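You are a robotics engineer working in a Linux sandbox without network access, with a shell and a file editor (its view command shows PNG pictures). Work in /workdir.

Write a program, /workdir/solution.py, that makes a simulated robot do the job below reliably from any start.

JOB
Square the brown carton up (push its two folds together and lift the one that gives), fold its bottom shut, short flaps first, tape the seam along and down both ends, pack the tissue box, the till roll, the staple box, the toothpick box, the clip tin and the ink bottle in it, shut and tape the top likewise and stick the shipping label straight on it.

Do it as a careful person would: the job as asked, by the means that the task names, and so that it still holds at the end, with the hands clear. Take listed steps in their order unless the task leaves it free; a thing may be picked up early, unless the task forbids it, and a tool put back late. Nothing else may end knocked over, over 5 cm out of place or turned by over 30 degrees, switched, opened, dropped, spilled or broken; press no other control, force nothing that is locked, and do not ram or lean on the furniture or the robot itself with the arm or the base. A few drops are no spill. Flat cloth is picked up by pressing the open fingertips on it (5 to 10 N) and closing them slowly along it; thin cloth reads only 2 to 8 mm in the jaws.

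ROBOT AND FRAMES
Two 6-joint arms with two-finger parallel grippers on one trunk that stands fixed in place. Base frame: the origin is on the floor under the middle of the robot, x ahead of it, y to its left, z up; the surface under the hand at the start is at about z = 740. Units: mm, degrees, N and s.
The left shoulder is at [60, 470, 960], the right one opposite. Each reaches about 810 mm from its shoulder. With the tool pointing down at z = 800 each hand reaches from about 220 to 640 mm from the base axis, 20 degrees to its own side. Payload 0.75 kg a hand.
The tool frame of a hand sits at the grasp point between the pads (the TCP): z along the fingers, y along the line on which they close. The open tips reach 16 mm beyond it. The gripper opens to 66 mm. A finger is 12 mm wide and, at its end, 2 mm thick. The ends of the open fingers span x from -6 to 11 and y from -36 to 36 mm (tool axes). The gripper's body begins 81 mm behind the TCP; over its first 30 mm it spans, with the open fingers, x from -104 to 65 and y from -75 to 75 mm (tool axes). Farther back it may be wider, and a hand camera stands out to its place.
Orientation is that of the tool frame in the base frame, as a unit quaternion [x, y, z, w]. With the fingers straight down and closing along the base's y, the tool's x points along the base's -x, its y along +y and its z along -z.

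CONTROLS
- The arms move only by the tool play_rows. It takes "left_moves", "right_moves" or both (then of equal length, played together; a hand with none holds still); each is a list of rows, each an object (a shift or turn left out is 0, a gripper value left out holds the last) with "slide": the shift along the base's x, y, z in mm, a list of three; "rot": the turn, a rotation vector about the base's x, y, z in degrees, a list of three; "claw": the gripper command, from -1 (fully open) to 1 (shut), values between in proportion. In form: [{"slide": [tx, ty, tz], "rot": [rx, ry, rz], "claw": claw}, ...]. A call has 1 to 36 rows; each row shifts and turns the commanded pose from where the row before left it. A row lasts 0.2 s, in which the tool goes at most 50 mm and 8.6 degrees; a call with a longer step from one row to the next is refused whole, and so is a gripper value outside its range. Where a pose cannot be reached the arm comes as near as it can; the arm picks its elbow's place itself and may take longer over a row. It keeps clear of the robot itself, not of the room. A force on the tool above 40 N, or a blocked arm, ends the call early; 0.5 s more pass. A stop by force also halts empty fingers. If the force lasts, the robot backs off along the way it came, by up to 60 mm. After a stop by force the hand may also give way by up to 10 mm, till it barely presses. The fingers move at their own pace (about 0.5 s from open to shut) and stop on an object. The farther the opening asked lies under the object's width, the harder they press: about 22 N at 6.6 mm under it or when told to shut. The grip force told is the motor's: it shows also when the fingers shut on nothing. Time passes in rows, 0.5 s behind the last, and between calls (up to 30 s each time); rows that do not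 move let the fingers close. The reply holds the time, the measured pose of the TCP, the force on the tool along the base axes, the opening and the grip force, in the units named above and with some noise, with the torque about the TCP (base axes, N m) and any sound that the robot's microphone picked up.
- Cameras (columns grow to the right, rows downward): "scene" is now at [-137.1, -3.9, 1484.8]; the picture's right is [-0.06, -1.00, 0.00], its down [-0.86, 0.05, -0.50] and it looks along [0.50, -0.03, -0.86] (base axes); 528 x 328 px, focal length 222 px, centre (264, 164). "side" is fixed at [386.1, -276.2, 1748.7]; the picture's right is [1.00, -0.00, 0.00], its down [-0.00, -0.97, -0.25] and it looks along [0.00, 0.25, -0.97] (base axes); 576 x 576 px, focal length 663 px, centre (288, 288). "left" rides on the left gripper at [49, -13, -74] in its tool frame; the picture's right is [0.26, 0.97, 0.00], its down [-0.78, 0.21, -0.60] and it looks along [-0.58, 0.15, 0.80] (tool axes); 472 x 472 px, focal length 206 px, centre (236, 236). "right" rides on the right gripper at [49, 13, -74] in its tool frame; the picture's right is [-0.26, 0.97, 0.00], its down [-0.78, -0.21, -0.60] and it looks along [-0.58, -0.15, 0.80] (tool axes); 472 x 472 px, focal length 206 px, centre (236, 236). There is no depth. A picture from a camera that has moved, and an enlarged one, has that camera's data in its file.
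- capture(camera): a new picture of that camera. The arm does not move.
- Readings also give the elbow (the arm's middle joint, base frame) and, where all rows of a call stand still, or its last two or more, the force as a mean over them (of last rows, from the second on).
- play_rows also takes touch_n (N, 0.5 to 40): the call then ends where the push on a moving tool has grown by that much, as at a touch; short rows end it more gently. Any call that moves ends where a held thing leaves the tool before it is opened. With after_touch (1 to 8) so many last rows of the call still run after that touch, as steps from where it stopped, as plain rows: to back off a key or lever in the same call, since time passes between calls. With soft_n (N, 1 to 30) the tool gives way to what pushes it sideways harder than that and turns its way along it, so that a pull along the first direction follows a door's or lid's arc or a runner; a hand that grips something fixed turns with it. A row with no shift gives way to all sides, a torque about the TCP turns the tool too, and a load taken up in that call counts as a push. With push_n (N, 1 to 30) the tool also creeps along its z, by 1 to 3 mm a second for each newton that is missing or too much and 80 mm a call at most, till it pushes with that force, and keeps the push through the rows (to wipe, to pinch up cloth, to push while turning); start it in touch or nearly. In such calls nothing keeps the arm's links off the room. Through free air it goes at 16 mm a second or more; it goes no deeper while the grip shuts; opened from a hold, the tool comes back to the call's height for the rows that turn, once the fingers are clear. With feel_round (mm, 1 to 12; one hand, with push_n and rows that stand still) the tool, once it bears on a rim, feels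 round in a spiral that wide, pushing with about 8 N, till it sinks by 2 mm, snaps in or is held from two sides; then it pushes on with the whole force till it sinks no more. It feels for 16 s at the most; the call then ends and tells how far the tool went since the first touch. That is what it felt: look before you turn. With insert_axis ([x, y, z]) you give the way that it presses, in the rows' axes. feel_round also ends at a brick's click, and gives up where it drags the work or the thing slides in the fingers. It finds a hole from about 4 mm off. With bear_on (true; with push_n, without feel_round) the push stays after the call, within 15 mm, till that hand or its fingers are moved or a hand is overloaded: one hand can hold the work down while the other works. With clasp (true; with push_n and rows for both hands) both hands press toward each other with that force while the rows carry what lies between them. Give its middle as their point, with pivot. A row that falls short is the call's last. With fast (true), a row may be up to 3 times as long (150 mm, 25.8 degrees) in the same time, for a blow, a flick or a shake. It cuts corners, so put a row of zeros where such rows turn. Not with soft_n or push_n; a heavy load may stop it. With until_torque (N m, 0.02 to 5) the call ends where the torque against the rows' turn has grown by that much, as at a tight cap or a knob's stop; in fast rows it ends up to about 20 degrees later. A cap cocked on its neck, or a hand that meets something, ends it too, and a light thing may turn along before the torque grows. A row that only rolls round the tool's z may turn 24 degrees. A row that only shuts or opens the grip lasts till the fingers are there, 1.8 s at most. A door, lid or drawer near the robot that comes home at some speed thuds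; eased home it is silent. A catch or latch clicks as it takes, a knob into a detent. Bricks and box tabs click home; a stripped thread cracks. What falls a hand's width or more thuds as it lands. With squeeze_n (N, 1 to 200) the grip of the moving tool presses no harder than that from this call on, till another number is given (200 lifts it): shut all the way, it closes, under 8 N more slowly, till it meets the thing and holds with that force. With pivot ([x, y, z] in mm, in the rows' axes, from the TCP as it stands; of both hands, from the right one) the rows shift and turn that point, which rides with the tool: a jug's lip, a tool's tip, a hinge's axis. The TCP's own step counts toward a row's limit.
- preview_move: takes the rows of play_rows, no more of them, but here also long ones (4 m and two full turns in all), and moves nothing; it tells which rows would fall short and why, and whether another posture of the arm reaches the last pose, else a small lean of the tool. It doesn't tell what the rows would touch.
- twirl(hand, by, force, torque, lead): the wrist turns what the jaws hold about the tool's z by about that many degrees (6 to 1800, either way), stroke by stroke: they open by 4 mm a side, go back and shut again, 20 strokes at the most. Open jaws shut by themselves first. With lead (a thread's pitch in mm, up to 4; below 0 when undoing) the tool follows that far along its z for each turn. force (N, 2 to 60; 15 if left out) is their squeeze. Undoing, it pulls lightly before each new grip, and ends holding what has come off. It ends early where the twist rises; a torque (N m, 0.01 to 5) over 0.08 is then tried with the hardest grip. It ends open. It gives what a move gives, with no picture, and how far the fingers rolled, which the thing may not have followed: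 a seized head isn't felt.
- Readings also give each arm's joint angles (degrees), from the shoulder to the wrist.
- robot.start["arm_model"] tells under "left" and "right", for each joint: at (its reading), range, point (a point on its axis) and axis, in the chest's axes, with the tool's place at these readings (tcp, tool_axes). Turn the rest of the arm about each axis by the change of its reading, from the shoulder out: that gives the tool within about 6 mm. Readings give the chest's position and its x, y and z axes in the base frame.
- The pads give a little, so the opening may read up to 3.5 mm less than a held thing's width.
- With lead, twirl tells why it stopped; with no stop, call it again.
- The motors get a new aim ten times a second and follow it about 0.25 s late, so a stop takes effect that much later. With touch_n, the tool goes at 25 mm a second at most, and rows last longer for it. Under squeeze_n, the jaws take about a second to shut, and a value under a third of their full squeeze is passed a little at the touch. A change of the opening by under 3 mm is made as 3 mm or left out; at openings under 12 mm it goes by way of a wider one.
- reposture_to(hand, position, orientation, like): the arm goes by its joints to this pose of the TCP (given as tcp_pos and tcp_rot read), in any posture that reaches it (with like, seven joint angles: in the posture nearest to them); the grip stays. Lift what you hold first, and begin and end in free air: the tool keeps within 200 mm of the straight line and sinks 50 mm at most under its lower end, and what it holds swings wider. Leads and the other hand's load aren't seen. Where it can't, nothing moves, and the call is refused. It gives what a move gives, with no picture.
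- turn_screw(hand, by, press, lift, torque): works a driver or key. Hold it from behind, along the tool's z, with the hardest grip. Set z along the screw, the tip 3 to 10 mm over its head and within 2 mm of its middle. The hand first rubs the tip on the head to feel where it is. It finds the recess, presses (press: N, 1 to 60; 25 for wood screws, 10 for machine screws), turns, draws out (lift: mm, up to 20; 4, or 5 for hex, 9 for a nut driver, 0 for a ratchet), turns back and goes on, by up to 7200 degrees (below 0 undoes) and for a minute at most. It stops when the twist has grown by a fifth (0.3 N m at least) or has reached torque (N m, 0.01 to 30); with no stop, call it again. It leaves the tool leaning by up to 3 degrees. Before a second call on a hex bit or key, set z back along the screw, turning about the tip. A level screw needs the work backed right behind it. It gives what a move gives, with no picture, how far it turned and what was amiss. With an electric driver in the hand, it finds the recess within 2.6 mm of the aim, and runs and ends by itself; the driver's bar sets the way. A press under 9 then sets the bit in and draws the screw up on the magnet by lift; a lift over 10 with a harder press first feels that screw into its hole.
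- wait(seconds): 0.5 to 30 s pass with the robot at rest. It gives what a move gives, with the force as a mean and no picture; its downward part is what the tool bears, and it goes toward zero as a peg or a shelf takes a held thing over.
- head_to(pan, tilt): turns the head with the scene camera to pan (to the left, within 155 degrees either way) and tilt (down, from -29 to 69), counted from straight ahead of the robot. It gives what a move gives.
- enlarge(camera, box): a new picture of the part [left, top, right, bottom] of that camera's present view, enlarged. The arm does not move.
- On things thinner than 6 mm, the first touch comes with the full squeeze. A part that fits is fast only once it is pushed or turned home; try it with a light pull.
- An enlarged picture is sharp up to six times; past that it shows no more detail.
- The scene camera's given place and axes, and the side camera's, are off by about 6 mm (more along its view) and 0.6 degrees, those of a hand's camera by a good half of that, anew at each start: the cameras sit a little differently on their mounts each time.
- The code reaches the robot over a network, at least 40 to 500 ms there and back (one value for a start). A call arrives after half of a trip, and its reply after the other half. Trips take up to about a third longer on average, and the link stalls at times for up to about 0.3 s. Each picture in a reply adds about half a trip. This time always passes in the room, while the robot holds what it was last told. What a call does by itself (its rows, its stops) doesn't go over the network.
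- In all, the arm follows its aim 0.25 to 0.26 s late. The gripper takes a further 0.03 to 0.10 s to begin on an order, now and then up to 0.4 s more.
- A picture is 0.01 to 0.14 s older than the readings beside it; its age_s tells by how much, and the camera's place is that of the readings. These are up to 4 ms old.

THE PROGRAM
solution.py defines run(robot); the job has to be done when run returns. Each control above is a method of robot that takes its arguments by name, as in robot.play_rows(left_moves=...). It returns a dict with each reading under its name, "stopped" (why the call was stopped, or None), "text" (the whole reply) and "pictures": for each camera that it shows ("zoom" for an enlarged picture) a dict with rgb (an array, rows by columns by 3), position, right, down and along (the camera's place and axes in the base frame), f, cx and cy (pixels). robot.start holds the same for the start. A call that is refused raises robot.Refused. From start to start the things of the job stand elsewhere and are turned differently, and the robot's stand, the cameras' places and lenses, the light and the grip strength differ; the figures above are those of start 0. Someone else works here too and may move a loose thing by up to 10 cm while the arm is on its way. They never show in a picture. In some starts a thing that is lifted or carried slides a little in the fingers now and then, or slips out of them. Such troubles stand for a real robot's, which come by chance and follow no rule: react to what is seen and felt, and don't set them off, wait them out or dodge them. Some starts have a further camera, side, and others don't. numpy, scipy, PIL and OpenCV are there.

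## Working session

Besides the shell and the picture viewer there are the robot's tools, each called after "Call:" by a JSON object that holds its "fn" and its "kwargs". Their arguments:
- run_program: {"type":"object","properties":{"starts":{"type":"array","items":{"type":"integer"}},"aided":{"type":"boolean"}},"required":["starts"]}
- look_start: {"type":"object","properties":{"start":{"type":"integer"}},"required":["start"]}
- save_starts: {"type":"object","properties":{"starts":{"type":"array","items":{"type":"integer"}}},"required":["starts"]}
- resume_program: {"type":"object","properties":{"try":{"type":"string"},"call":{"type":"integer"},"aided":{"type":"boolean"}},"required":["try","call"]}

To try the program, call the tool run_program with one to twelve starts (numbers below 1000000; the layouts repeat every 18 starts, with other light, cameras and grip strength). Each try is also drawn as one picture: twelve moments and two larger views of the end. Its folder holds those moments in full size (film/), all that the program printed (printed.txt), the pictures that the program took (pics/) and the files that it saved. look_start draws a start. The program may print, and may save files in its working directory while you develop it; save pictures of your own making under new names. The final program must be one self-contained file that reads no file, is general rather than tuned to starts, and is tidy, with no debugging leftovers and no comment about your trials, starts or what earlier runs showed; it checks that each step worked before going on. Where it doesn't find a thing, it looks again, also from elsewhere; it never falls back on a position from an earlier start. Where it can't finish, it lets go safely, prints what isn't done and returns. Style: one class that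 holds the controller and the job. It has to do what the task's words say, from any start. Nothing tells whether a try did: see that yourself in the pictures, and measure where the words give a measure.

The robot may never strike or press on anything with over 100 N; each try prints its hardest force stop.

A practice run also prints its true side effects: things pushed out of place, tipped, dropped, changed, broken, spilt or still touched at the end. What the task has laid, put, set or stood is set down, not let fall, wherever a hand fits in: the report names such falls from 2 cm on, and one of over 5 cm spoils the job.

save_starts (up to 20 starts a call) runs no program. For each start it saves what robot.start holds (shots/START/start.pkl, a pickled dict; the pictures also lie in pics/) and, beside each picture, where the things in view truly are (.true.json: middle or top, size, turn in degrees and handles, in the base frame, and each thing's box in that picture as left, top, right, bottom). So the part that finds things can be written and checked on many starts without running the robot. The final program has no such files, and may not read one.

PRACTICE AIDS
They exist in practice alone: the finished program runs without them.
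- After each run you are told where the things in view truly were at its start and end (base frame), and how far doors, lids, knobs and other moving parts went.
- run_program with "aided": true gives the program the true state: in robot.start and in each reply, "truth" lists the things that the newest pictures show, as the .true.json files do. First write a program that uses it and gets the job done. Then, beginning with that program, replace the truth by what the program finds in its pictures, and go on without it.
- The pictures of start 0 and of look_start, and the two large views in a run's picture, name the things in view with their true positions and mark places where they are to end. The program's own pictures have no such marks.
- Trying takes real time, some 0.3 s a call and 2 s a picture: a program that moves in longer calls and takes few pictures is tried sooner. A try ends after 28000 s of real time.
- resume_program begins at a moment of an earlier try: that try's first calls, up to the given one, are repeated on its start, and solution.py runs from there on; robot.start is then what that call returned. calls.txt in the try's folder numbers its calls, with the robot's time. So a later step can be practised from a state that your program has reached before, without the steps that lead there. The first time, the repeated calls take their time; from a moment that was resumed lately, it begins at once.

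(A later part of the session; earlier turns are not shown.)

```bash
cd /workdir && cat src/3_motion.py src/4_look.py
```

```text
class Packer:
    """The controller and the job."""

    def __init__(self, robot):
        self.robot = robot
        self.last = robot.start
        self.zero = {h: np.zeros(6) for h in HANDS}
        self.foot = {h: np.eye(3) for h in HANDS}
        self.held = {h: np.zeros((0, 4)) for h in HANDS}
        self.things = {"table": [standing(700, 0, 0, (1100, 3000, 100), TABLE - 100)],
                       "trunk": [standing(-110, 0, 0, (600, 1240, 93)), standing(-150, 0, 0, (160, 200, 900))]}
        self.point = {h: vec(0, 0, TIP) for h in HANDS}
        self.load = {h: (np.zeros(3), np.zeros(3)) for h in HANDS}
        self.aim, self.goal, self.posture, self.lag, self.trim, self.push = {}, {}, {}, {}, {}, {}
        self.goods, self.packed = {}, []
        self.mount = {"scene": np.zeros(6)}
        self.gains = {camera: balance(robot.start["pictures"][camera]) for camera in ("scene", *HANDS)}
        for h in HANDS:
            self.resync(h)
            (p, R), camera = self.pose(h), view_of(robot.start["pictures"][h])
            self.mount[h] = np.r_[(camera.p - p) @ R, turn_of(R.T @ camera.R)]

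    # ---- motion ----

    def call(self, name, **args):
        reply = getattr(self.robot, name)(**args)
        if "left_tcp_pos" in reply:
            self.last = reply
        return reply

    def forward(self, h, q):
        return chain(h, q, self.foot[h])[2:]

    def inverse(self, h, p, R, near=None):
        return inverse(h, p, R, near, self.foot[h])

    def joints(self, h):
        """The true posture: the readings put right by the calibration."""
        coarse = np.delete(vec(*self.last[h + "_joint angles"]), 2)
        R = Rotation.from_quat(self.last[h + "_tcp_rot"]).as_matrix()
        fine = inverse(h, vec(*self.last[h + "_tcp_pos"]), R, coarse)
        return (coarse if fine is None or np.abs(fine - coarse).max() > 2 else fine) + self.zero[h]

    def pose(self, h):
        return self.forward(h, self.joints(h))

    def tip(self, h):
        p, R = self.pose(h)
        return p + R @ self.point[h]

    def force(self, h):
        return np.array(self.last[h + "_wrist_force"], float)

    def opening(self, h):
        return float(self.last[h + "_opening"])

    def resync(self, h):
        """Take the arm's command to be where it stands."""
        q = self.joints(h)
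        self.posture[h], self.goal[h] = q, self.forward(h, q)
        self.lag[h], self.trim[h], self.push[h] = np.zeros(6), np.zeros(6), np.zeros(3)
        self.aim[h] = chain(h, q - self.zero[h] - sag(h, q))[2:]

    def row_to(self, h, q):
        """The step of the command that brings the arm to a true posture."""
        self.lag[h] = np.clip(self.lag[h] + 1.5 * (q - self.posture[h]), -JOINT_FRICTION, JOINT_FRICTION)
        self.posture[h] = q
        lead = self.lag[h] + self.trim[h] + wind_up(h, q, self.push[h], self.point[h]) + wind_up(h, q, *self.load[h])
        p, R = chain(h, q - self.zero[h] - sag(h, q) + lead)[2:]
        slide, rot = p - self.aim[h][0], turn_of(R @ self.aim[h][1].T)
        k = min(1.0, 49.5 / max(norm(slide), 1e-9), 8.5 / max(norm(rot), 1e-9))
        self.aim[h] = (self.aim[h][0] + k * slide, turn(k * rot) @ self.aim[h][1])
        return {"slide": (k * slide).tolist(), "rot": (k * rot).tolist()}

    def play(self, postures, jaws=None, hold=0, **options):
        """Runs through lists of postures, one a row; tells why it was stopped, if it was."""
        count = len(next(iter(postures.values())))
        postures = {h: list(qs) + [qs[-1]] * hold for h, qs in postures.items()}
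        for first in range(0, count + hold, 36):
            rows = {h: [self.row_to(h, q) for q in qs[first:first + 36]] for h, qs in postures.items()}
            for h, opening in (jaws or {}).items():
                rows[h][0]["claw"] = 1 - 2 * min(opening, 66) / 66
            reply = self.call("play_rows", **{h + "_moves": r for h, r in rows.items()}, **options)
            if reply["stopped"]:
                for h in postures:
                    self.resync(h)
                return reply["stopped"]
        for h in postures:
            self.goal[h] = self.forward(h, self.posture[h])
        return None

    def trace(self, paths, step=25.0, swing=6.0):
        """Postures along straight lines through lists of tool poses."""
        at = {h: self.goal[h] for h in paths}
        out = {h: [self.posture[h]] for h in paths}
        for poses in zip(*paths.values()):
            legs = {h: (p - at[h][0], turn_of(R @ at[h][1].T)) for h, (p, R) in zip(paths, poses)}
            n = math.ceil(max(1e-3, *(max(norm(d) / step, norm(r) / swing) for d, r in legs.values())))
            for h, (d, r) in legs.items():
                for k in range(1, n + 1):
                    q = self.inverse(h, at[h][0] + d * k / n, turn(r * k / n) @ at[h][1], out[h][-1])
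                    if margin(q) < -1:
                        raise Trouble(f"the {h} arm does not reach {np.round(at[h][0] + d * k / n)}")
                    out[h].append(q)
            at = dict(zip(paths, poses))
        return {h: qs[1:] for h, qs in out.items()}

    def follow(self, paths, step=25.0, swing=6.0, **options):
        return self.play(self.trace(paths, step, swing), **options)

    def move(self, h, p=None, R=None, opening=None, **options):
        pose = (self.goal[h][0] if p is None else p, self.goal[h][1] if R is None else R)
        return self.follow({h: [pose]}, jaws=None if opening is None else {h: opening}, **options)

    def shift(self, h, d, **options):
        return self.move(h, self.goal[h][0] + d, **options)

    def stay(self, *hands, hold=1):
        return self.play({h: [self.posture[h]] for h in hands}, hold=hold)

    def ease(self, *hands):
        """From their next move on, these hands (or both) push no more."""
        for h in hands or HANDS:
            self.push[h] = np.zeros(3)

    def grip(self, h, opening, **options):
        """Sets the jaws to an opening in mm."""
        self.play({h: [self.posture[h]]}, jaws={h: opening}, hold=2, **options)
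        return self.opening(h)

    def settle(self, *hands, within=1.5, tries=3):
        """In free air, corrects the command till the tool stands at its goal."""
        for _ in range(tries):
            off = [h for h in hands if norm(self.pose(h)[0] - self.goal[h][0]) > within]
            if not off:
                break
            for h in off:
                miss = self.posture[h] - self.joints(h)
                lag = np.where(np.abs(miss) > 0.12, 0.8 * np.sign(miss) * JOINT_FRICTION, self.lag[h])
                self.trim[h] = np.clip(self.trim[h] + 0.8 * miss, -6, 6)
                self.lag[h] = lag
            self.play({h: [self.posture[h]] for h in off})

    def touch_down(self, *hands, most=16):
        """Lowers hands in small steps till they bear on something."""
        for _ in range(most // 2):
            was = {h: self.tip(h)[2] for h in hands}
            self.follow({h: [moved(self.goal[h], -2 * Z)] for h in hands})
            for h in was:
                if was[h] - self.tip(h)[2] < 0.5 and self.pose(h)[0][2] - self.goal[h][0][2] > 2:
                    self.goal[h] = moved(self.goal[h], Z * (self.pose(h)[0] - self.goal[h][0]))
                    self.posture[h] = self.inverse(h, *self.goal[h], self.posture[h])
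                    hands = [other for other in hands if other != h]
            if not hands:
                return True
        return False

    def swing_to(self, targets, **options):
        """Takes arms through free air to postures, by their joints."""
        n = 1
        for h, q in targets.items():
            way = [self.forward(h, self.posture[h] + (q - self.posture[h]) * k / 8) for k in range(9)]
            for (p0, R0), (p1, R1) in zip(way, way[1:]):
                n = max(n, math.ceil(8 * max(norm(p1 - p0) / 40, norm(turn_of(R1 @ R0.T)) / 7.5)))
        return self.play({h: [self.posture[h] + (q - self.posture[h]) * k / n for k in range(1, n + 1)]
                          for h, q in targets.items()}, **options)

    # ---- planning ----

    def balls(self, h, q=None, opening=None):
        tool = np.vstack([hand_balls(h, self.opening(h) if opening is None else opening), self.held[h]])
        return arm_balls(h, self.posture[h] if q is None else q, self.foot[h], tool)

    def room(self, h, postures, opening=None, touching=(), others=None):
        """The least clearance of an arm in each posture. Fingers and what they hold may be touching some things."""
        tool = np.vstack([hand_balls(h, self.opening(h) if opening is None else opening), self.held[h]])
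        balls = np.array([arm_balls(h, q, self.foot[h], tool) for q in postures])
        flat = balls.reshape(-1, 4)
        gap = gaps(flat, [b for name, bs in self.things.items() if name not in touching for b in bs])
        arms = [self.balls(HANDS[h == "left"], q) for q in others or [None]]
        gap = np.minimum(gap.reshape(len(postures), -1).min(1), [apart(a, b) - 12 for a, b in zip(balls, cycle(arms))])
        touched = [b for name in touching for b in self.things.get(name, [])]
        if touched:
            body = np.delete(balls, np.r_[:FINGER_BALLS, len(tool) - len(self.held[h]):len(tool)], 1)
            gap = np.minimum(gap, gaps(body.reshape(-1, 4), touched).reshape(len(postures), -1).min(1))
        return gap

    def rate(self, h, ways, want=20.0, least=0.0, **where):
        """Of ways, each (cost, poses, key), the whole cost and the key of the cheapest that is in reach and clear."""
        rated = []
        for cost, poses, key in ways:
            qs = [None]
            for pose in poses:
                qs.append(self.inverse(h, *pose, qs[-1]))
                if slack(qs[-1]) < 2:
                    break
            else:
                tight = max(0, 20 - min(map(slack, qs[1:])))
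                rated.append((cost + tight ** 2 / 12 + np.abs(qs[1] - self.posture[h]).max() / 60, qs[1:], key))
        best = (np.inf, None)
        for cost, qs, key in sorted(rated, key=lambda way: way[0]):
            if cost > best[0]:
                break
            room = self.room(h, qs, **where).min()
            cost += 60 * (max(0, want - room) / (want - least)) ** 2
            if room > least and cost < best[0]:
                best = (cost, key)
        return best

    def choose(self, h, what, ways, **how):
        cost, key = self.rate(h, ways, **how)
        if cost == np.inf:
            raise NoWay(f"the {h} hand finds no way to {what}")
        return key

    def route(self, h, q):
        """Postures by which an arm gets to q clear of everything."""
        def lifted(q):
            p, R = self.forward(h, q)
            home = unit((shoulder(h) - p) * (1, 1, 0))
            shifts = [-R[:, 2] * 60] + [Z * a + home * b for a, b in ((60, 20), (130, 60), (70, 130), (220, 140))]
            return [[]] + [[c] for c in (self.inverse(h, p + d, R, q) for d in shifts) if slack(c) > 0]

        start = self.posture[h]
        ends = self.room(h, [start, q])
        routes = [[start] + a + via + b + [q] for via in ([], [PARK]) for a in lifted(start) for b in lifted(q)]
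        best = (np.inf, None)
        for way in sorted(routes, key=lambda w: sum(norm((a - b)[:5] * (3, 3, 2, 1, 1)) for a, b in zip(w, w[1:]))):
            qs = np.vstack([np.linspace(a, b, 2 + int(np.abs((a - b) * (9, 9, 8, 3, 3, 2)).max() / 20))
                            for a, b in zip(way, way[1:])])
            gone = np.r_[0, np.cumsum(np.linalg.norm(np.diff([self.forward(h, c)[0] for c in qs], axis=0), axis=1))]
            need = np.minimum(25, np.minimum(ends[0] + gone / 6, ends[1] + (gone[-1] - gone) / 6) - 3)
            lack = (need - self.room(h, qs)).max()
            if lack <= 0:
                return way[1:]
            best = min(best, (lack, way), key=lambda c: c[0])
        if best[0] > 15:
            raise Trouble(f"the {h} arm finds no clear way")
        return best[1][1:]

    def go(self, h, pose, opening=None):
        """Takes an arm through free air to a tool pose or a posture."""
        q = self.inverse(h, *pose) if len(pose) == 2 else pose
        if margin(q) < 0:
            raise Trouble(f"the {h} arm does not reach {np.round(pose[0])}")
        for via in self.route(h, q):
            if self.swing_to({h: via}, jaws=None if opening is None or via is not q else {h: opening}):
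                raise Trouble(f"the {h} arm was stopped on its way")

    def park(self, *hands):
        for h in hands:
            if np.abs(self.posture[h] - PARK).max() > 1:
                self.go(h, PARK)

    # ---- looking ----

    def mounted(self, camera, view, q=None):
        """A view with its camera's place put right by the calibration."""
        if camera == "scene":
            return nudged(view, self.mount[camera])
        p, R = self.forward(camera, self.joints(camera) if q is None else q)
        return view._replace(p=p + R @ self.mount[camera][:3], R=R @ turn(self.mount[camera][3:]))

    def see(self, camera):
        return self.mounted(camera, view_of(self.call("capture", camera=camera)["pictures"][camera], self.gains[camera]))

    def zoom(self, middle, reach):
        """An enlarged view from the head that shows so many mm above and below a point."""
        wide = nudged(self.wide, self.mount["scene"])
        size = 2 * wide.centre + 1
        half = size * min(0.5, wide.f * reach / ((middle - wide.p) @ wide.R[:, 2]) / size[1])
        at = np.clip(project(wide, middle), half, size - half)
        reply = self.call("enlarge", camera="scene", box=[int(round(c)) for c in (*(at - half), *(at + half))])
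        return self.mounted("scene", view_of(reply["pictures"]["zoom"], self.gains["scene"]))

    def eye_pose(self, h, eye, target, roll):
        """The tool pose in which the hand's camera sees a target from a place, clear of the fingers."""
        R = axes(target - eye, Rz(roll)[:, 0]) @ Rx(-12) @ turn(self.mount[h][3:]).T
        return eye - R @ self.mount[h][:3], R

    def glance(self, h, eye, target):
        ways = [(0, [pose], pose) for roll in range(0, 360, 30) for pose in [self.eye_pose(h, eye, target, roll)]]
        self.go(h, self.choose(h, "have a look", ways), 66)
        return self.see(h)

    def spot_carton(self):
        """Finds the flat carton from the head: its place and an enlarged view of it."""
        for pan, tilt in ((-10, 50), (-25, 45), (5, 45)):
            self.call("head_to", pan=pan, tilt=tilt)
            self.wide = view_of(self.call("capture", camera="scene")["pictures"]["scene"], self.gains["scene"])
            place = find_flat_carton(self.mounted("scene", self.wide))
            if place is not None:
                return place, self.zoom(vec(*place[:2], TABLE) + Rz(place[2])[:, 0] * SHORT, 190)
        raise Trouble("the flat carton is not to be seen")

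    def calibrate(self):
        """Finds the errors of the joints' readings and the cameras' mounts from views of the flat carton."""
        place, view = self.spot_carton()
        middle = vec(*place[:2], TABLE) + Rz(place[2])[:, 0] * SHORT
        self.things["sheet"] = [standing(middle[0] + 330, middle[1], 0, (200, 600, 400))]
        self.things["unseen"] = [standing(600, 0, 0, (900, 2000, 110))]
        sightings = [("scene", None, view, register(view, place))]
        dice = np.random.default_rng(1)
        for h in HANDS:
            postures = []
            for _ in range(3000):
                eye = middle + dice.uniform((-200, -50, 230), (30, 300, 380)) * (1, -side(h), 1)
                q = self.inverse(h, *self.eye_pose(h, eye, middle, dice.uniform(-180, 180)))
                if slack(q) > 12 and abs(q[3]) < 85 and abs(q[5]) < 130 and q[2] < 140 and self.room(h, [q])[0] > 30:
                    postures.append(q)
            if len(postures) < 10:
                raise Trouble(f"the {h} hand cannot look at the carton")
            spread, picked = np.array(postures) * (2, 1.5, 1, 1, 1.5, 0.5), [0]
            while len(picked) < 10:
                picked.append(cdist(spread, spread[picked]).min(1).argmax())
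            for q in sorted((postures[k] for k in picked), key=lambda q: q[5]):
                self.go(h, q)
                view = self.see(h)
                sightings.append((h, self.joints(h) - self.zero[h], view, register(view, place)))
            self.park(h)
        del self.things["unseen"]
        self.adjust(place, [s for s in sightings if s[3]])

    def adjust(self, place, sightings):
        """Fits the calibration and the carton's place to the poses from which the cameras saw it."""
        if any(sum(s[0] == c for s in sightings) < n for c, n in (("scene", 1), ("left", 5), ("right", 5))):
            raise Trouble("the cameras do not show the flat carton well enough")
        given, pivot = dict(self.mount), vec(*place[:2], TABLE)
        play = {c: np.diag(vec(0.7, 0.7, 0.7, 0.2, 0.2, 0.2) ** 2) * (c != "scene") for c in given}
        weights = [np.linalg.cholesky(np.linalg.inv(spread + play[c])).T for c, _, _, (_, spread) in sightings]
        usual = np.r_[[50] * 3, [5] * 3, [0.5] * 3, ([1.2, 1, 1, 2.5, 2, 2.5] + [3] * 3 + [0.3] * 5) * 2]

        def misses(x):
            self.mount["scene"] = x[3:9]
            for h, own in zip(HANDS, x[9:].reshape(2, -1)):
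                self.zero[h], self.mount[h] = own[:6], given[h] + own[6:12]
                self.foot[h] = turn([own[12] + 0.45 * side(h), own[13] + 0.2, 0])
            out = [x / usual]
            for weight, (camera, q, view, (seen, _)) in zip(weights, sightings):
                view = self.mounted(camera, view, None if q is None else q + self.zero[camera])
                p, R = pivot + vec(*x[:2], 0) + Rz(x[2]) @ (seen.p - pivot), Rz(x[2]) @ seen.R
                out.append(weight @ np.r_[view.p - p, turn_of(view.R @ R.T)])
            return np.concatenate(out)

        x = least_squares(misses, np.zeros(37), loss="soft_l1", f_scale=2).x
        misses(x)
        self.flat = place + x[:3]
        self.box = lying(*self.flat)
        for h in HANDS:
            aim = self.aim[h]
            self.resync(h)
            self.aim[h] = aim

    def views(self, near, reach):
        """Views in which to look for a thing: where it should be, all over the table, and from the idle hands."""
        yield self.zoom(near, reach)
        for y in sorted((200, -150, -500), key=lambda y: abs(y - near[1])):
            yield self.zoom(vec(470, y, TABLE + 50), 280)
        for h in HANDS:
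            if np.abs(self.posture[h] - PARK).max() < 1:
                view = self.glance(h, vec(400, -260 * side(h), 1130), vec(470, -200 * side(h), TABLE))
                self.park(h)
                yield view

    def locate(self, name, view, shape, guesses, spread, tint=None):
        """The best fit of a thing's shape from some guesses. The other things and the arms may hide it."""
        solids = solids_of([b for other, bs in self.things.items() if other not in ("table", "sheet", name) for b in bs])
        balls = np.vstack([arm_balls(h, self.joints(h), self.foot[h], hand_balls(h, self.opening(h))) for h in HANDS])
        fits = (fit(view, shape, guess, spread, tint, (solids, balls)) for guess in guesses)
        return max(fits, key=lambda found: found[0], default=(0.0, None))

    def seek(self, name, near, solids, foot, mark, colours, yaws):
        """The place of a thing that stands on the table and shows a colour at a mark."""
        for view in self.views(vec(*near[:2], MAT + 30), 170):
            tint = likeness(view, *colours)
            likely = [p for p in spots(view, tint, foot(*near[:2]) + mark[2]) if self.edge - 20 < p[0] < 760][:6]
            guesses = [(*(p - Rz(yaw) @ mark)[:2], yaw) for p in likely for yaw in yaws]
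            quality, place = self.locate(name, view, lambda x: at_place(solids, *x, foot(*x[:2])), guesses,
                                         (8, 8, 12 if len(yaws) > 1 else 0.01), tint)
            if quality > {"label": 0.6, "tape gun": 0.45}.get(name, 0.33):
                return place
        raise Trouble(f"the {name} is not to be seen")

    def floor(self, x, y):
        boards = [b for name, bs in self.things.items() if name.endswith("board") for b in bs]
        return MAT if not boards or gaps(np.array([(x, y, MAT - 4, 0)]), boards)[0] < 0 else TABLE

    def find_label(self):
        self.label = self.seek("label", self.label, [LABEL, FEEDER], lambda x, y: FEED, np.zeros(3), ["white"], range(0, 360, 30))
        x, y, _ = self.label + Rz(self.label[2]) @ (0, 27, 0)
        self.things["label"] = [standing(x, y, self.label[2], (120, 116, FEED - MAT), MAT), standing(*self.label, (76, 114, 1), FEED)]

    def find_gun(self):
        self.gun = self.seek("tape gun", self.gun, GUN, lambda x, y: MAT + 29, REEL + 24 * Z, ["red"], range(-180, 180, 30))
        self.things["tape gun"] = gun_blocks(vec(*self.gun[:2], MAT + 29), Rz(self.gun[2]))

    def find_good(self, name):
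        x, y, yaw = self.seek(name, self.goods[name], good_solids(name), self.floor, 0.7 * GOODS[name].size[2] * Z,
                              good_colours(name), [0] if is_round(name) else range(0, 180, 30))
        self.goods[name] = vec(x, y, yaw, self.floor(x, y))
        self.things[name] = good_blocks(name, *self.goods[name])

    def look_closer(self, h, name):
        """How far one of the goods is off its known place, as the hand over it sees it."""
        view, (*place, foot) = self.see(h), self.goods[name]
        quality, x = self.locate(name, view, lambda x: at_place(good_solids(name), *x, foot), [place],
                                 (5, 5, 0.01 if is_round(name) else 4), likeness(view, *good_colours(name)))
        if quality < 0.3 or norm(x - place) > 16:
            raise Moved(f"the {name} has been moved")
        return np.r_[x - place, 0]

    def find_board(self, name, near, size):
        view = self.zoom(vec(*near[:2], MAT), 220)
        _, place = self.locate(name, view, lambda x: at_place([slab(0, 0, *size, 0, MAT - TABLE)], *x, TABLE), [near],
                               (14, 14, 6), likeness(view, "card", "grey"))
        self.things[name] = [standing(*place, (*size, MAT - TABLE))]

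    def fit_box(self, view, box, shifts=(0,), spread=(12, 12, 5, 5, 6)):
        guesses = [measures(box) + (x, y, 0, 0, 0, 0, 0, 0) for x, y in product(shifts, shifts)]
        quality, x = self.locate("carton", view, lambda x: solids_of(panels(remeasured(box, *x))), guesses,
                                 (*spread[:4], *[0.01 if lies(box) else spread[4]] * 4), likeness(view, "card", "grey"))
        return quality, remeasured(box, *x)

    def find_box(self, *or_else):
        """Finds the carton as it is expected, or else in one of some other states."""
        for view in self.views(self.box.middle, 215):
            for shifts in ((-8, 8), (-100, -50, 0, 50, 100)):
                quality, box = max((self.fit_box(view, box, shifts) for box in (self.box, *or_else)), key=lambda found: found[0])
                if quality > 0.42:
                    self.box = box
                    return self.expect(*box.upper)
        raise Trouble("the carton is not to be seen")

    def find_flat(self, *corners):
        self.box = lying(*self.flat, self.box.corner)
        self.find_box(*(lying(*self.flat, corner) for corner in corners))
        self.flat = vec(*panels(self.box)[0][1][:2], heading(self.box.R[:, 0]))

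    def make_sure(self, name, find):
        """Looks again at a thing that a hand is about to touch."""
        was = self.things[name]
        find()
        if np.median([norm(a[1] - b[1]) for a, b in zip(was, self.things[name])]) > 8:
            raise Moved(f"the {name} has been moved")

    def survey(self):
        """Finds the table's edge and all that stands beside the carton."""
        self.edge = table_edge(self.mounted("scene", self.wide), -170)
        self.label, self.gun = self.flat + (0, 300, 0), self.flat - (0, 380, 0)
        self.find_label()
        self.find_gun()
        self.gun_home, middle = self.gun, self.label - Rz(self.label[2]) @ (0, 80, 0)
        self.find_board("gun board", self.gun, (330, 150))
        self.find_board("goods board", middle, (230, 340))
        for name in GOODS:
            self.goods[name] = middle - Rz(middle[2]) @ (0, 60, 0)
            self.find_good(name)
```

```bash
cd /workdir && cat src/5_square.py src/6_fold.py
```

```text
    # ---- squaring the carton up ----

    def others(self, *but):
        return [b for name, bs in self.things.items() if name not in ("table", "carton") + but for b in bs]

    def floor_room(self, points, place, *but):
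        """The least level distance from some points, given in the axes of a place, to what stands on the table."""
        balls = carried(np.column_stack([points, np.zeros((len(points), 2))]), vec(*place[:2], TABLE), Rz(place[2]))
        return gaps(balls, [(R, middle, half + 500 * Z) for R, middle, half in self.others(*but)]).min()

    def lying_place(self, step, least, most, ahead=0):
        """The place, within some shifts of the lying carton, at which the hands fit best for a step of squaring up."""
        reach = LONG + 2 * SHORT * cos(step[0])
        rim = border((LONG + reach) / 2, 130) + ((reach - LONG) / 2, 0)
        hands = np.vstack([carried(hand_balls(h, 24), *pose) for h, pose in at_folds(np.zeros(3), *step[:4], 4).items()])

        def cost(place):
            nearest = min(place[0] + Rz(place[2])[0, :2] @ p for p in ((-LONG, -40), (LONG, -60), (reach, -40)))
            tight = min(slack(self.inverse(h, *pose)) for h, pose in at_folds(place, *step[:4]).items())
            if nearest < self.edge or tight < 4:
                return np.inf
            rub = min(self.floor_room(rim, self.flat + (place - self.flat) * k) + 3 - (6 + step[0] / 6) * k ** 4
                      for k in np.linspace(0.2, 1, 5))
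            room = gaps(carried(hands, vec(*place[:2], 0), Rz(place[2])), self.others()).min()
            return (max(0, 18 + step[0] / 6 - room) ** 2 + 3 * min(0, rub) ** 2 + max(0, 12 - tight) ** 2
                    + norm((place - self.flat) * (1, 1, 4)) / 10 + (max(0, ahead - place[0]) / 2) ** 2)

        dice = np.random.default_rng(2)
        best = (cost(self.flat) - 25, self.flat)
        for k in range(2500):
            shift = dice.uniform(least, most) if k < 1800 else best[1] - self.flat + dice.normal(0, (10, 4, 1.5))
            place = self.flat + np.clip(shift, least, most)
            best = min(best, (cost(place), place), key=lambda c: c[0])
        if not np.isfinite(best[0]):
            raise Trouble("there is no place at which both hands reach the carton's folds")
        return best[1]

    def sliding(self, h, place, spots):
        """Tool poses that keep a fingertip on a spot of the flat carton while it slides to a place."""
        ways = []
        for spot, tilt, aside in product(spots, (10, 25, 38, 50), range(-60, 61, 15)):
            on = [vec(*p[:2], TABLE + 8) + Rz(p[2]) @ vec(*spot, 0) for p in np.linspace(self.flat, place, 5)]
            C = Rz(heading(on[0] - shoulder(h)) + aside)
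            poses = [tip_at(p, leaning(C[:, 0], tilt, C[:, 1]), HEEL) for p in on]
            ways.append((tilt / 10 + abs(aside) / 20 - spot[1] / 40, poses, poses))
        return self.choose(h, "the flat carton", ways, least=6, opening=8, touching=("table", "carton"))

    def slide_flat(self, place):
        """Presses the fingertips on the flat carton and draws it to a place; it takes both hands to turn it."""
        try:
            paths = {"left": self.sliding("left", place, [(-65, 0), (-80, -105), (-40, -105)])}
        except Trouble:
            paths = {}
            place = self.flat + 0.7 * (place - self.flat + (Rz(place[2]) - Rz(self.flat[2]))[:, 0] * SHORT) * (1, 1, 0)
        paths["right"] = self.sliding("right", place, [(90, 0), (90, -40)])
        for h in paths:
            self.go(h, moved(paths[h][0], 40 * Z), 8)
        self.make_sure("carton", self.find_flat)
        self.follow({h: paths[h][:1] for h in paths}, step=10)
        for h in paths:
            self.push[h] = unit(paths[h][-1][0] - paths[h][0][0] - Z) * 2 - Z * 7
        self.stay(*paths)
        self.follow(paths, step=10, hold=1)
        self.follow({h: [moved(poses[-1], (poses[-1][0] - self.pose(h)[0]) * (1, 1, 0))] for h, poses in paths.items()}, step=6, hold=1)
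        self.ease()
        self.follow({h: [moved(paths[h][-1], 60 * Z)] for h in paths})
        self.flat = place

    def squeeze(self, place, corner, lift, left_tilt, right_tilt, force):
        """Pushes the folds together till the carton's corner has that angle."""
        u = Rz(place[2])[:, 0]
        self.push = {"left": u * min(force, 12) - Z * (3 + force / 2) * (lift == 0), "right": -u * force}
        poses = at_folds(place, corner, lift, left_tilt, right_tilt)
        poses["left"] = moved(poses["left"], self.ground * Z)
        self.follow({h: [poses[h]] for h in HANDS}, step=4 if corner < 20 else 7)

    def span(self):
        return norm(self.tip("right") - self.tip("left"))

    def prise_open(self, higher):
        """Pushes the flat carton's folds together and lifts the right one; tells whether the carton gave."""
        u = Rz(self.flat[2])[:, 0]
        beside = at_folds(self.flat, *SQUARING[0][:4], off=6)
        self.point = {h: TOE for h in HANDS}
        for h in HANDS:
            self.go(h, moved(beside[h], 70 * Z), 24)
        self.make_sure("carton", self.find_box)
        self.follow({h: [moved(beside[h], 16 * Z)] for h in HANDS}, step=15)
        self.settle(*HANDS)
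        self.follow({"left": [moved(beside["left"], 4 * Z)], "right": [beside["right"]]}, step=5)
        self.touch_down(*HANDS)
        self.ground = (self.goal["left"][0] - beside["left"][0])[2]
        self.shift("right", Z * higher)
        self.settle("right", within=0.8)
        self.shift("right", -u * 16, step=4)
        self.push = {"left": u * 4 - Z * 6, "right": -u * 4}
        self.stay(*HANDS)
        flat, start = self.span(), dict(self.goal)
        self.flat[:2] += (u * ((self.tip("left") - vec(*self.flat[:2], 0)) @ u + LONG + 1))[:2]
        if abs(flat - 370) < 12:
            self.push = {"left": u * 10 - Z * 8, "right": -u * 10}
            self.stay(*HANDS)
            for step in SQUARING[1:5]:
                self.squeeze(self.flat, *step)
            if 12 < flat - self.span() < 36:
                return True
            self.follow({h: [start[h]] for h in HANDS}, step=8)
        self.ease()
        self.follow({h: [moved(beside[h], 4 * Z), moved(beside[h], 90 * Z)] for h in HANDS}, step=15)
        return False

    def overbend(self):
        """Squeezes the opened carton past square and lets it spring back."""
        u, end = Rz(self.flat[2])[:, 0], self.lying_place(EASING[-1], (-30, -80, 0), (80, 0, 0), ahead=400)
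        for step in SQUARING[5:]:
            self.flat = self.flat - u * 6 * (step[0] > 100)
            self.squeeze(self.flat, *step)
        for step, place in zip(EASING, np.linspace(self.flat, end, len(EASING))):
            self.squeeze(place, *step)
        self.follow({"left": [moved(self.goal["left"], 10 * Z - 14 * u)], "right": [moved(self.goal["right"], 60 * u)]}, step=7)
        self.shift("left", 110 * Z - 30 * u)
        self.things["carton"] = panels(lying(*end, 78))
        self.park(*HANDS)
        self.flat, self.box = end, lying(*end, 78)

    def stand_up(self, spot):
        """Takes the open carton by a long flap and stands it at a place."""
        box, ways = self.box, []
        high = HINGE[FRONT] + (BOARD / 2 if min(box.lower) > 80 else FLAP)
        start = measures(box)[:3]
        spot[2] = start[2] + wrap(spot[2] - start[2], 180)
        boxes = []
        for roll, part in STANDING:
            x, y, yaw = start + (spot - start) * part
            boxes.append(box._replace(middle=vec(x, y, box.middle[2]), R=Rz(yaw)))
            if lies(box):
                boxes[-1] = Box(vec(x, y, TABLE + 82 * cos(roll) + high * sin(roll)), Rz(yaw) @ Rx(90 - roll),
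                                box.corner, (roll / 5 - 18,) * 4, box.lower)
        for along, slant, flip in product((-40, 0, 40), range(-48, 49, 8), (1, -1)):
            poses = [pinching(step, BACK, along, 48, slant, flip) for step in boxes]
            poses = [backed(poses[0], 50)] + poses + [backed(poses[-1], 60)]
            ways.append((abs(along) / 8 + abs(slant) / 16, poses, poses))
        poses = self.choose("right", "a flap of the carton", ways, opening=60, touching=("carton",))
        self.go("right", poses[0], 60)
        self.settle("right", within=3)
        self.make_sure("carton", self.find_box)
        self.move("right", *poses[1], step=12)
        if self.grip("right", 0) > 0.8:
            self.follow({"right": poses[2:-1]}, step=15, hold=1)
            self.box = boxes[-1]
        self.grip("right", 36)
        self.move("right", *backed(self.goal["right"], 60), step=15)
        self.find_box(box)

    def work_place(self, best=FOLDING_PLACE):
        """The free place for the standing carton that is nearest to the one at which the hands work best."""
        rated = []
        for x, y in product(range(320, 520, 5), range(-420, -80, 5)):
            room = self.floor_room(border(108, 83), (x, y, best[2]))
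            rated.append((abs(x - best[0]) + abs(y - best[1]) + 30 * max(0, 35 - room) + 3 * max(0, self.edge + 115 - x), x, y))
        return vec(*min(rated)[1:], best[2])

    def place_flat(self):
        for near_enough in (9, 9, 12, 16, 20):
            place = self.lying_place(SQUARING[0], (-220, -80, -15), (40, 80, 35))
            if norm((place - self.flat) * (1, 1, 3)) < near_enough:
                break
            self.slide_flat(place)
            self.find_flat()

    def stand_at(self, best):
        for _ in range(4):
            with suppress(Moved):
                self.stand_up(self.work_place(best))
            if not lies(self.box):
                return
        raise Trouble("the carton does not stand")

    def square_up(self):
        self.find_flat()
        for higher in (0.5, 2, 0, 3, 1, 2, 0, 4):
            with suppress(Moved):
                self.place_flat()
                if self.prise_open(higher):
                    self.overbend()
            self.find_flat(2, 20, 50)
            if self.box.corner > 60:
                return self.stand_at(FOLDING_PLACE)
        raise Trouble("the flat carton does not give")

    # ---- folding the flaps ----

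    def on_top(self, along, across, up=0.0):
        """A point counted from the middle of the carton's shut top."""
        return self.box.middle + self.box.R @ vec(along, across, HINGE[FRONT] + BOARD + up)

    def behind_flap(self, k, along, out, fold):
        p, F = on_flap(self.box, k, along, out, fold)
        return p - 3 * F[:, 1]

    def expect(self, *upper):
        self.box = self.box._replace(upper=upper)
        self.things["carton"] = panels(self.box)

    def bend(self, k, folds, place):
        """Pinches a flap, slides the carton by it to a place and leads the flap through some folds."""
        box, ways = self.box._replace(middle=vec(*place[:2], self.box.middle[2]), R=Rz(place[2]), corner=90.0), []
        for along, slant, flip in product((-20, 0, 20), range(-40, 41, 8), (1, -1)):
            poses = [pinching(self.box, k, along, out, slant, flip) for out in (95, 55)]
            poses += [pinching(box, k, along, 55, slant, flip, fold) for fold in folds]
            poses.append(pinching(box, k, along, 95, slant, flip, folds[-1]))
            ways.append((abs(along) / 10 + abs(slant) / 8, poses, poses))
        poses = self.choose("right", "a flap", ways, opening=8, touching=("carton",), least=-6)
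        self.go("right", poses[0], 36)
        self.settle("right", within=3)
        self.make_sure("carton", self.find_box)
        self.move("right", *poses[1], step=15)
        way_out = poses[0]
        if self.grip("right", 0) > 0.8:
            way_out = poses[-1]
            self.follow({"right": poses[2:-1]}, step=10)
            self.box = box._replace(upper=tuple(np.where(np.arange(4) == k, folds[-1], box.upper)))
        self.grip("right", 24)
        self.move("right", *way_out, step=15)
        self.find_box()

    def crease(self):
        """Bends the short flaps in between the long ones, which holds the carton square."""
        for k in (LEFT, RIGHT) * 3:
            if self.box.upper[k] < 14:
                with suppress(Moved):
                    self.bend(k, (15, 35, 56, 28), self.work_place())

    def bring(self, best):
        """Slides the standing carton to its place for some work, unless it is there."""
        for _ in range(4):
            place = self.work_place(best)
            if norm((measures(self.box)[:3] - place) * (1, 1, 3)) < 22:
                break
            with suppress(Moved):
                self.bend(LEFT, [self.box.upper[LEFT]], place)

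    def fold_short_flaps(self):
        """Each hand folds a short flap; the right hand's open jaws then hold both down."""
        (u, v, _), now = self.box.R.T, self.box.upper
        self.point = {h: vec(0, 0, TIP) for h in HANDS}
        self.box = self.box._replace(corner=90.0)
        self.expect(now[FRONT], 106, now[BACK], 106)
        right = [tip_at(self.behind_flap(RIGHT, 0, 58 + fold / 8, fold), axes(-Z, -u), (0, -34, TIP))
                 for fold in (now[RIGHT] - 14, *np.maximum(now[RIGHT], (30, 55, 64, 72, 78, 92, 104)))]
        ways = []
        for tilt, off, flip in product((35, 40, 45, 50), (0, 10, 20), (1, -1)):
            poses = [tip_at(self.behind_flap(LEFT, 0, 60 - fold / 5.5, fold), Rz(off) @ leaning(u, tilt, flip * v))
                     for fold in (now[LEFT] - 14, *np.maximum(now[LEFT], (30, 58, 80, 95, 106, 106, 106)))]
            ways.append((tilt / 3 + off / 3, poses, poses))
        left = self.choose("left", "the left short flap", ways, opening=16, touching=("carton",), least=-3,
                           others=[self.inverse("right", *pose) for pose in right])
        self.expect(*now)
        self.go("right", moved(right[0], 50 * Z), 66)
        self.go("left", backed(left[0], 30), 16)
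        self.make_sure("carton", self.find_box)
        self.follow({"left": left[:1], "right": right[:1]}, step=15)
        self.settle(*HANDS, within=2.5)
        self.follow({"left": left[1:], "right": right[1:]}, step=8)
        self.expect(now[FRONT], 104, now[BACK], 104)
        self.shift("left", 60 * Z - 70 * u, step=15)

    def fold_long_flaps(self):
        """The left hand bends the near flap over the short ones; the right hand folds the far one and presses both down."""
        (u, v, _), now = self.box.R.T, self.box.upper
        self.expect(90, 90, now[BACK], 90)
        ways = []
        for slant, along, flip in product((54, 58, 62, 66, 70), (-55, -65), (1, -1)):
            poses = [pinching(self.box, FRONT, along, 55, slant, flip, fold) for fold in (now[FRONT], 15, 30, 45, 58)]
            ways.append((abs(slant - 58) / 3, poses, poses))
        left = self.choose("left", "the near long flap", ways, opening=4, touching=("carton",), least=-3)
        self.expect(*now)
        self.go("left", moved(left[0], 45 * Z - 20 * u), 30)
        self.settle("left", within=2.5)
        self.move("left", *left[0], step=12)
        self.grip("left", 0)
        self.push["left"] = -7 * Z
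        self.follow({"left": left[1:]}, step=8)
        self.expect(58, 88, now[BACK], 88)
        self.shift("right", 125 * Z + 15 * u)
        R = leaning(-u, 20, v)
        right = [tip_at(self.behind_flap(BACK, along, 68, fold), R, (0, 34, TIP))
                 for along, fold in ((15, now[BACK] - 14), (15, 10), (15, 30), (-10, 50), (-40, 66))]
        self.follow({"right": [moved(right[0], 40 * Z), right[0]]})
        self.push["left"] = 2 * v - 7 * Z
        self.follow({"left": left[-1:] * 4, "right": right[1:]}, step=8)
        self.ease()
        self.grip("left", 16)
        self.move("left", *backed(left[-1], 80), step=15)
        self.push["right"] = -12 * Z
        self.move("right", *tip_at(self.on_top(55, 0, 2), R), step=8)
        self.expect(90, 90, 90, 90)

    def shut(self):
        if max(self.box.lower) < 45:
            self.crease()
        for _ in range(3):
            self.bring(FOLDING_PLACE)
            with suppress(Moved):
                self.fold_short_flaps()
                break
        self.find_box()
        self.fold_long_flaps()
        self.find_box()
```

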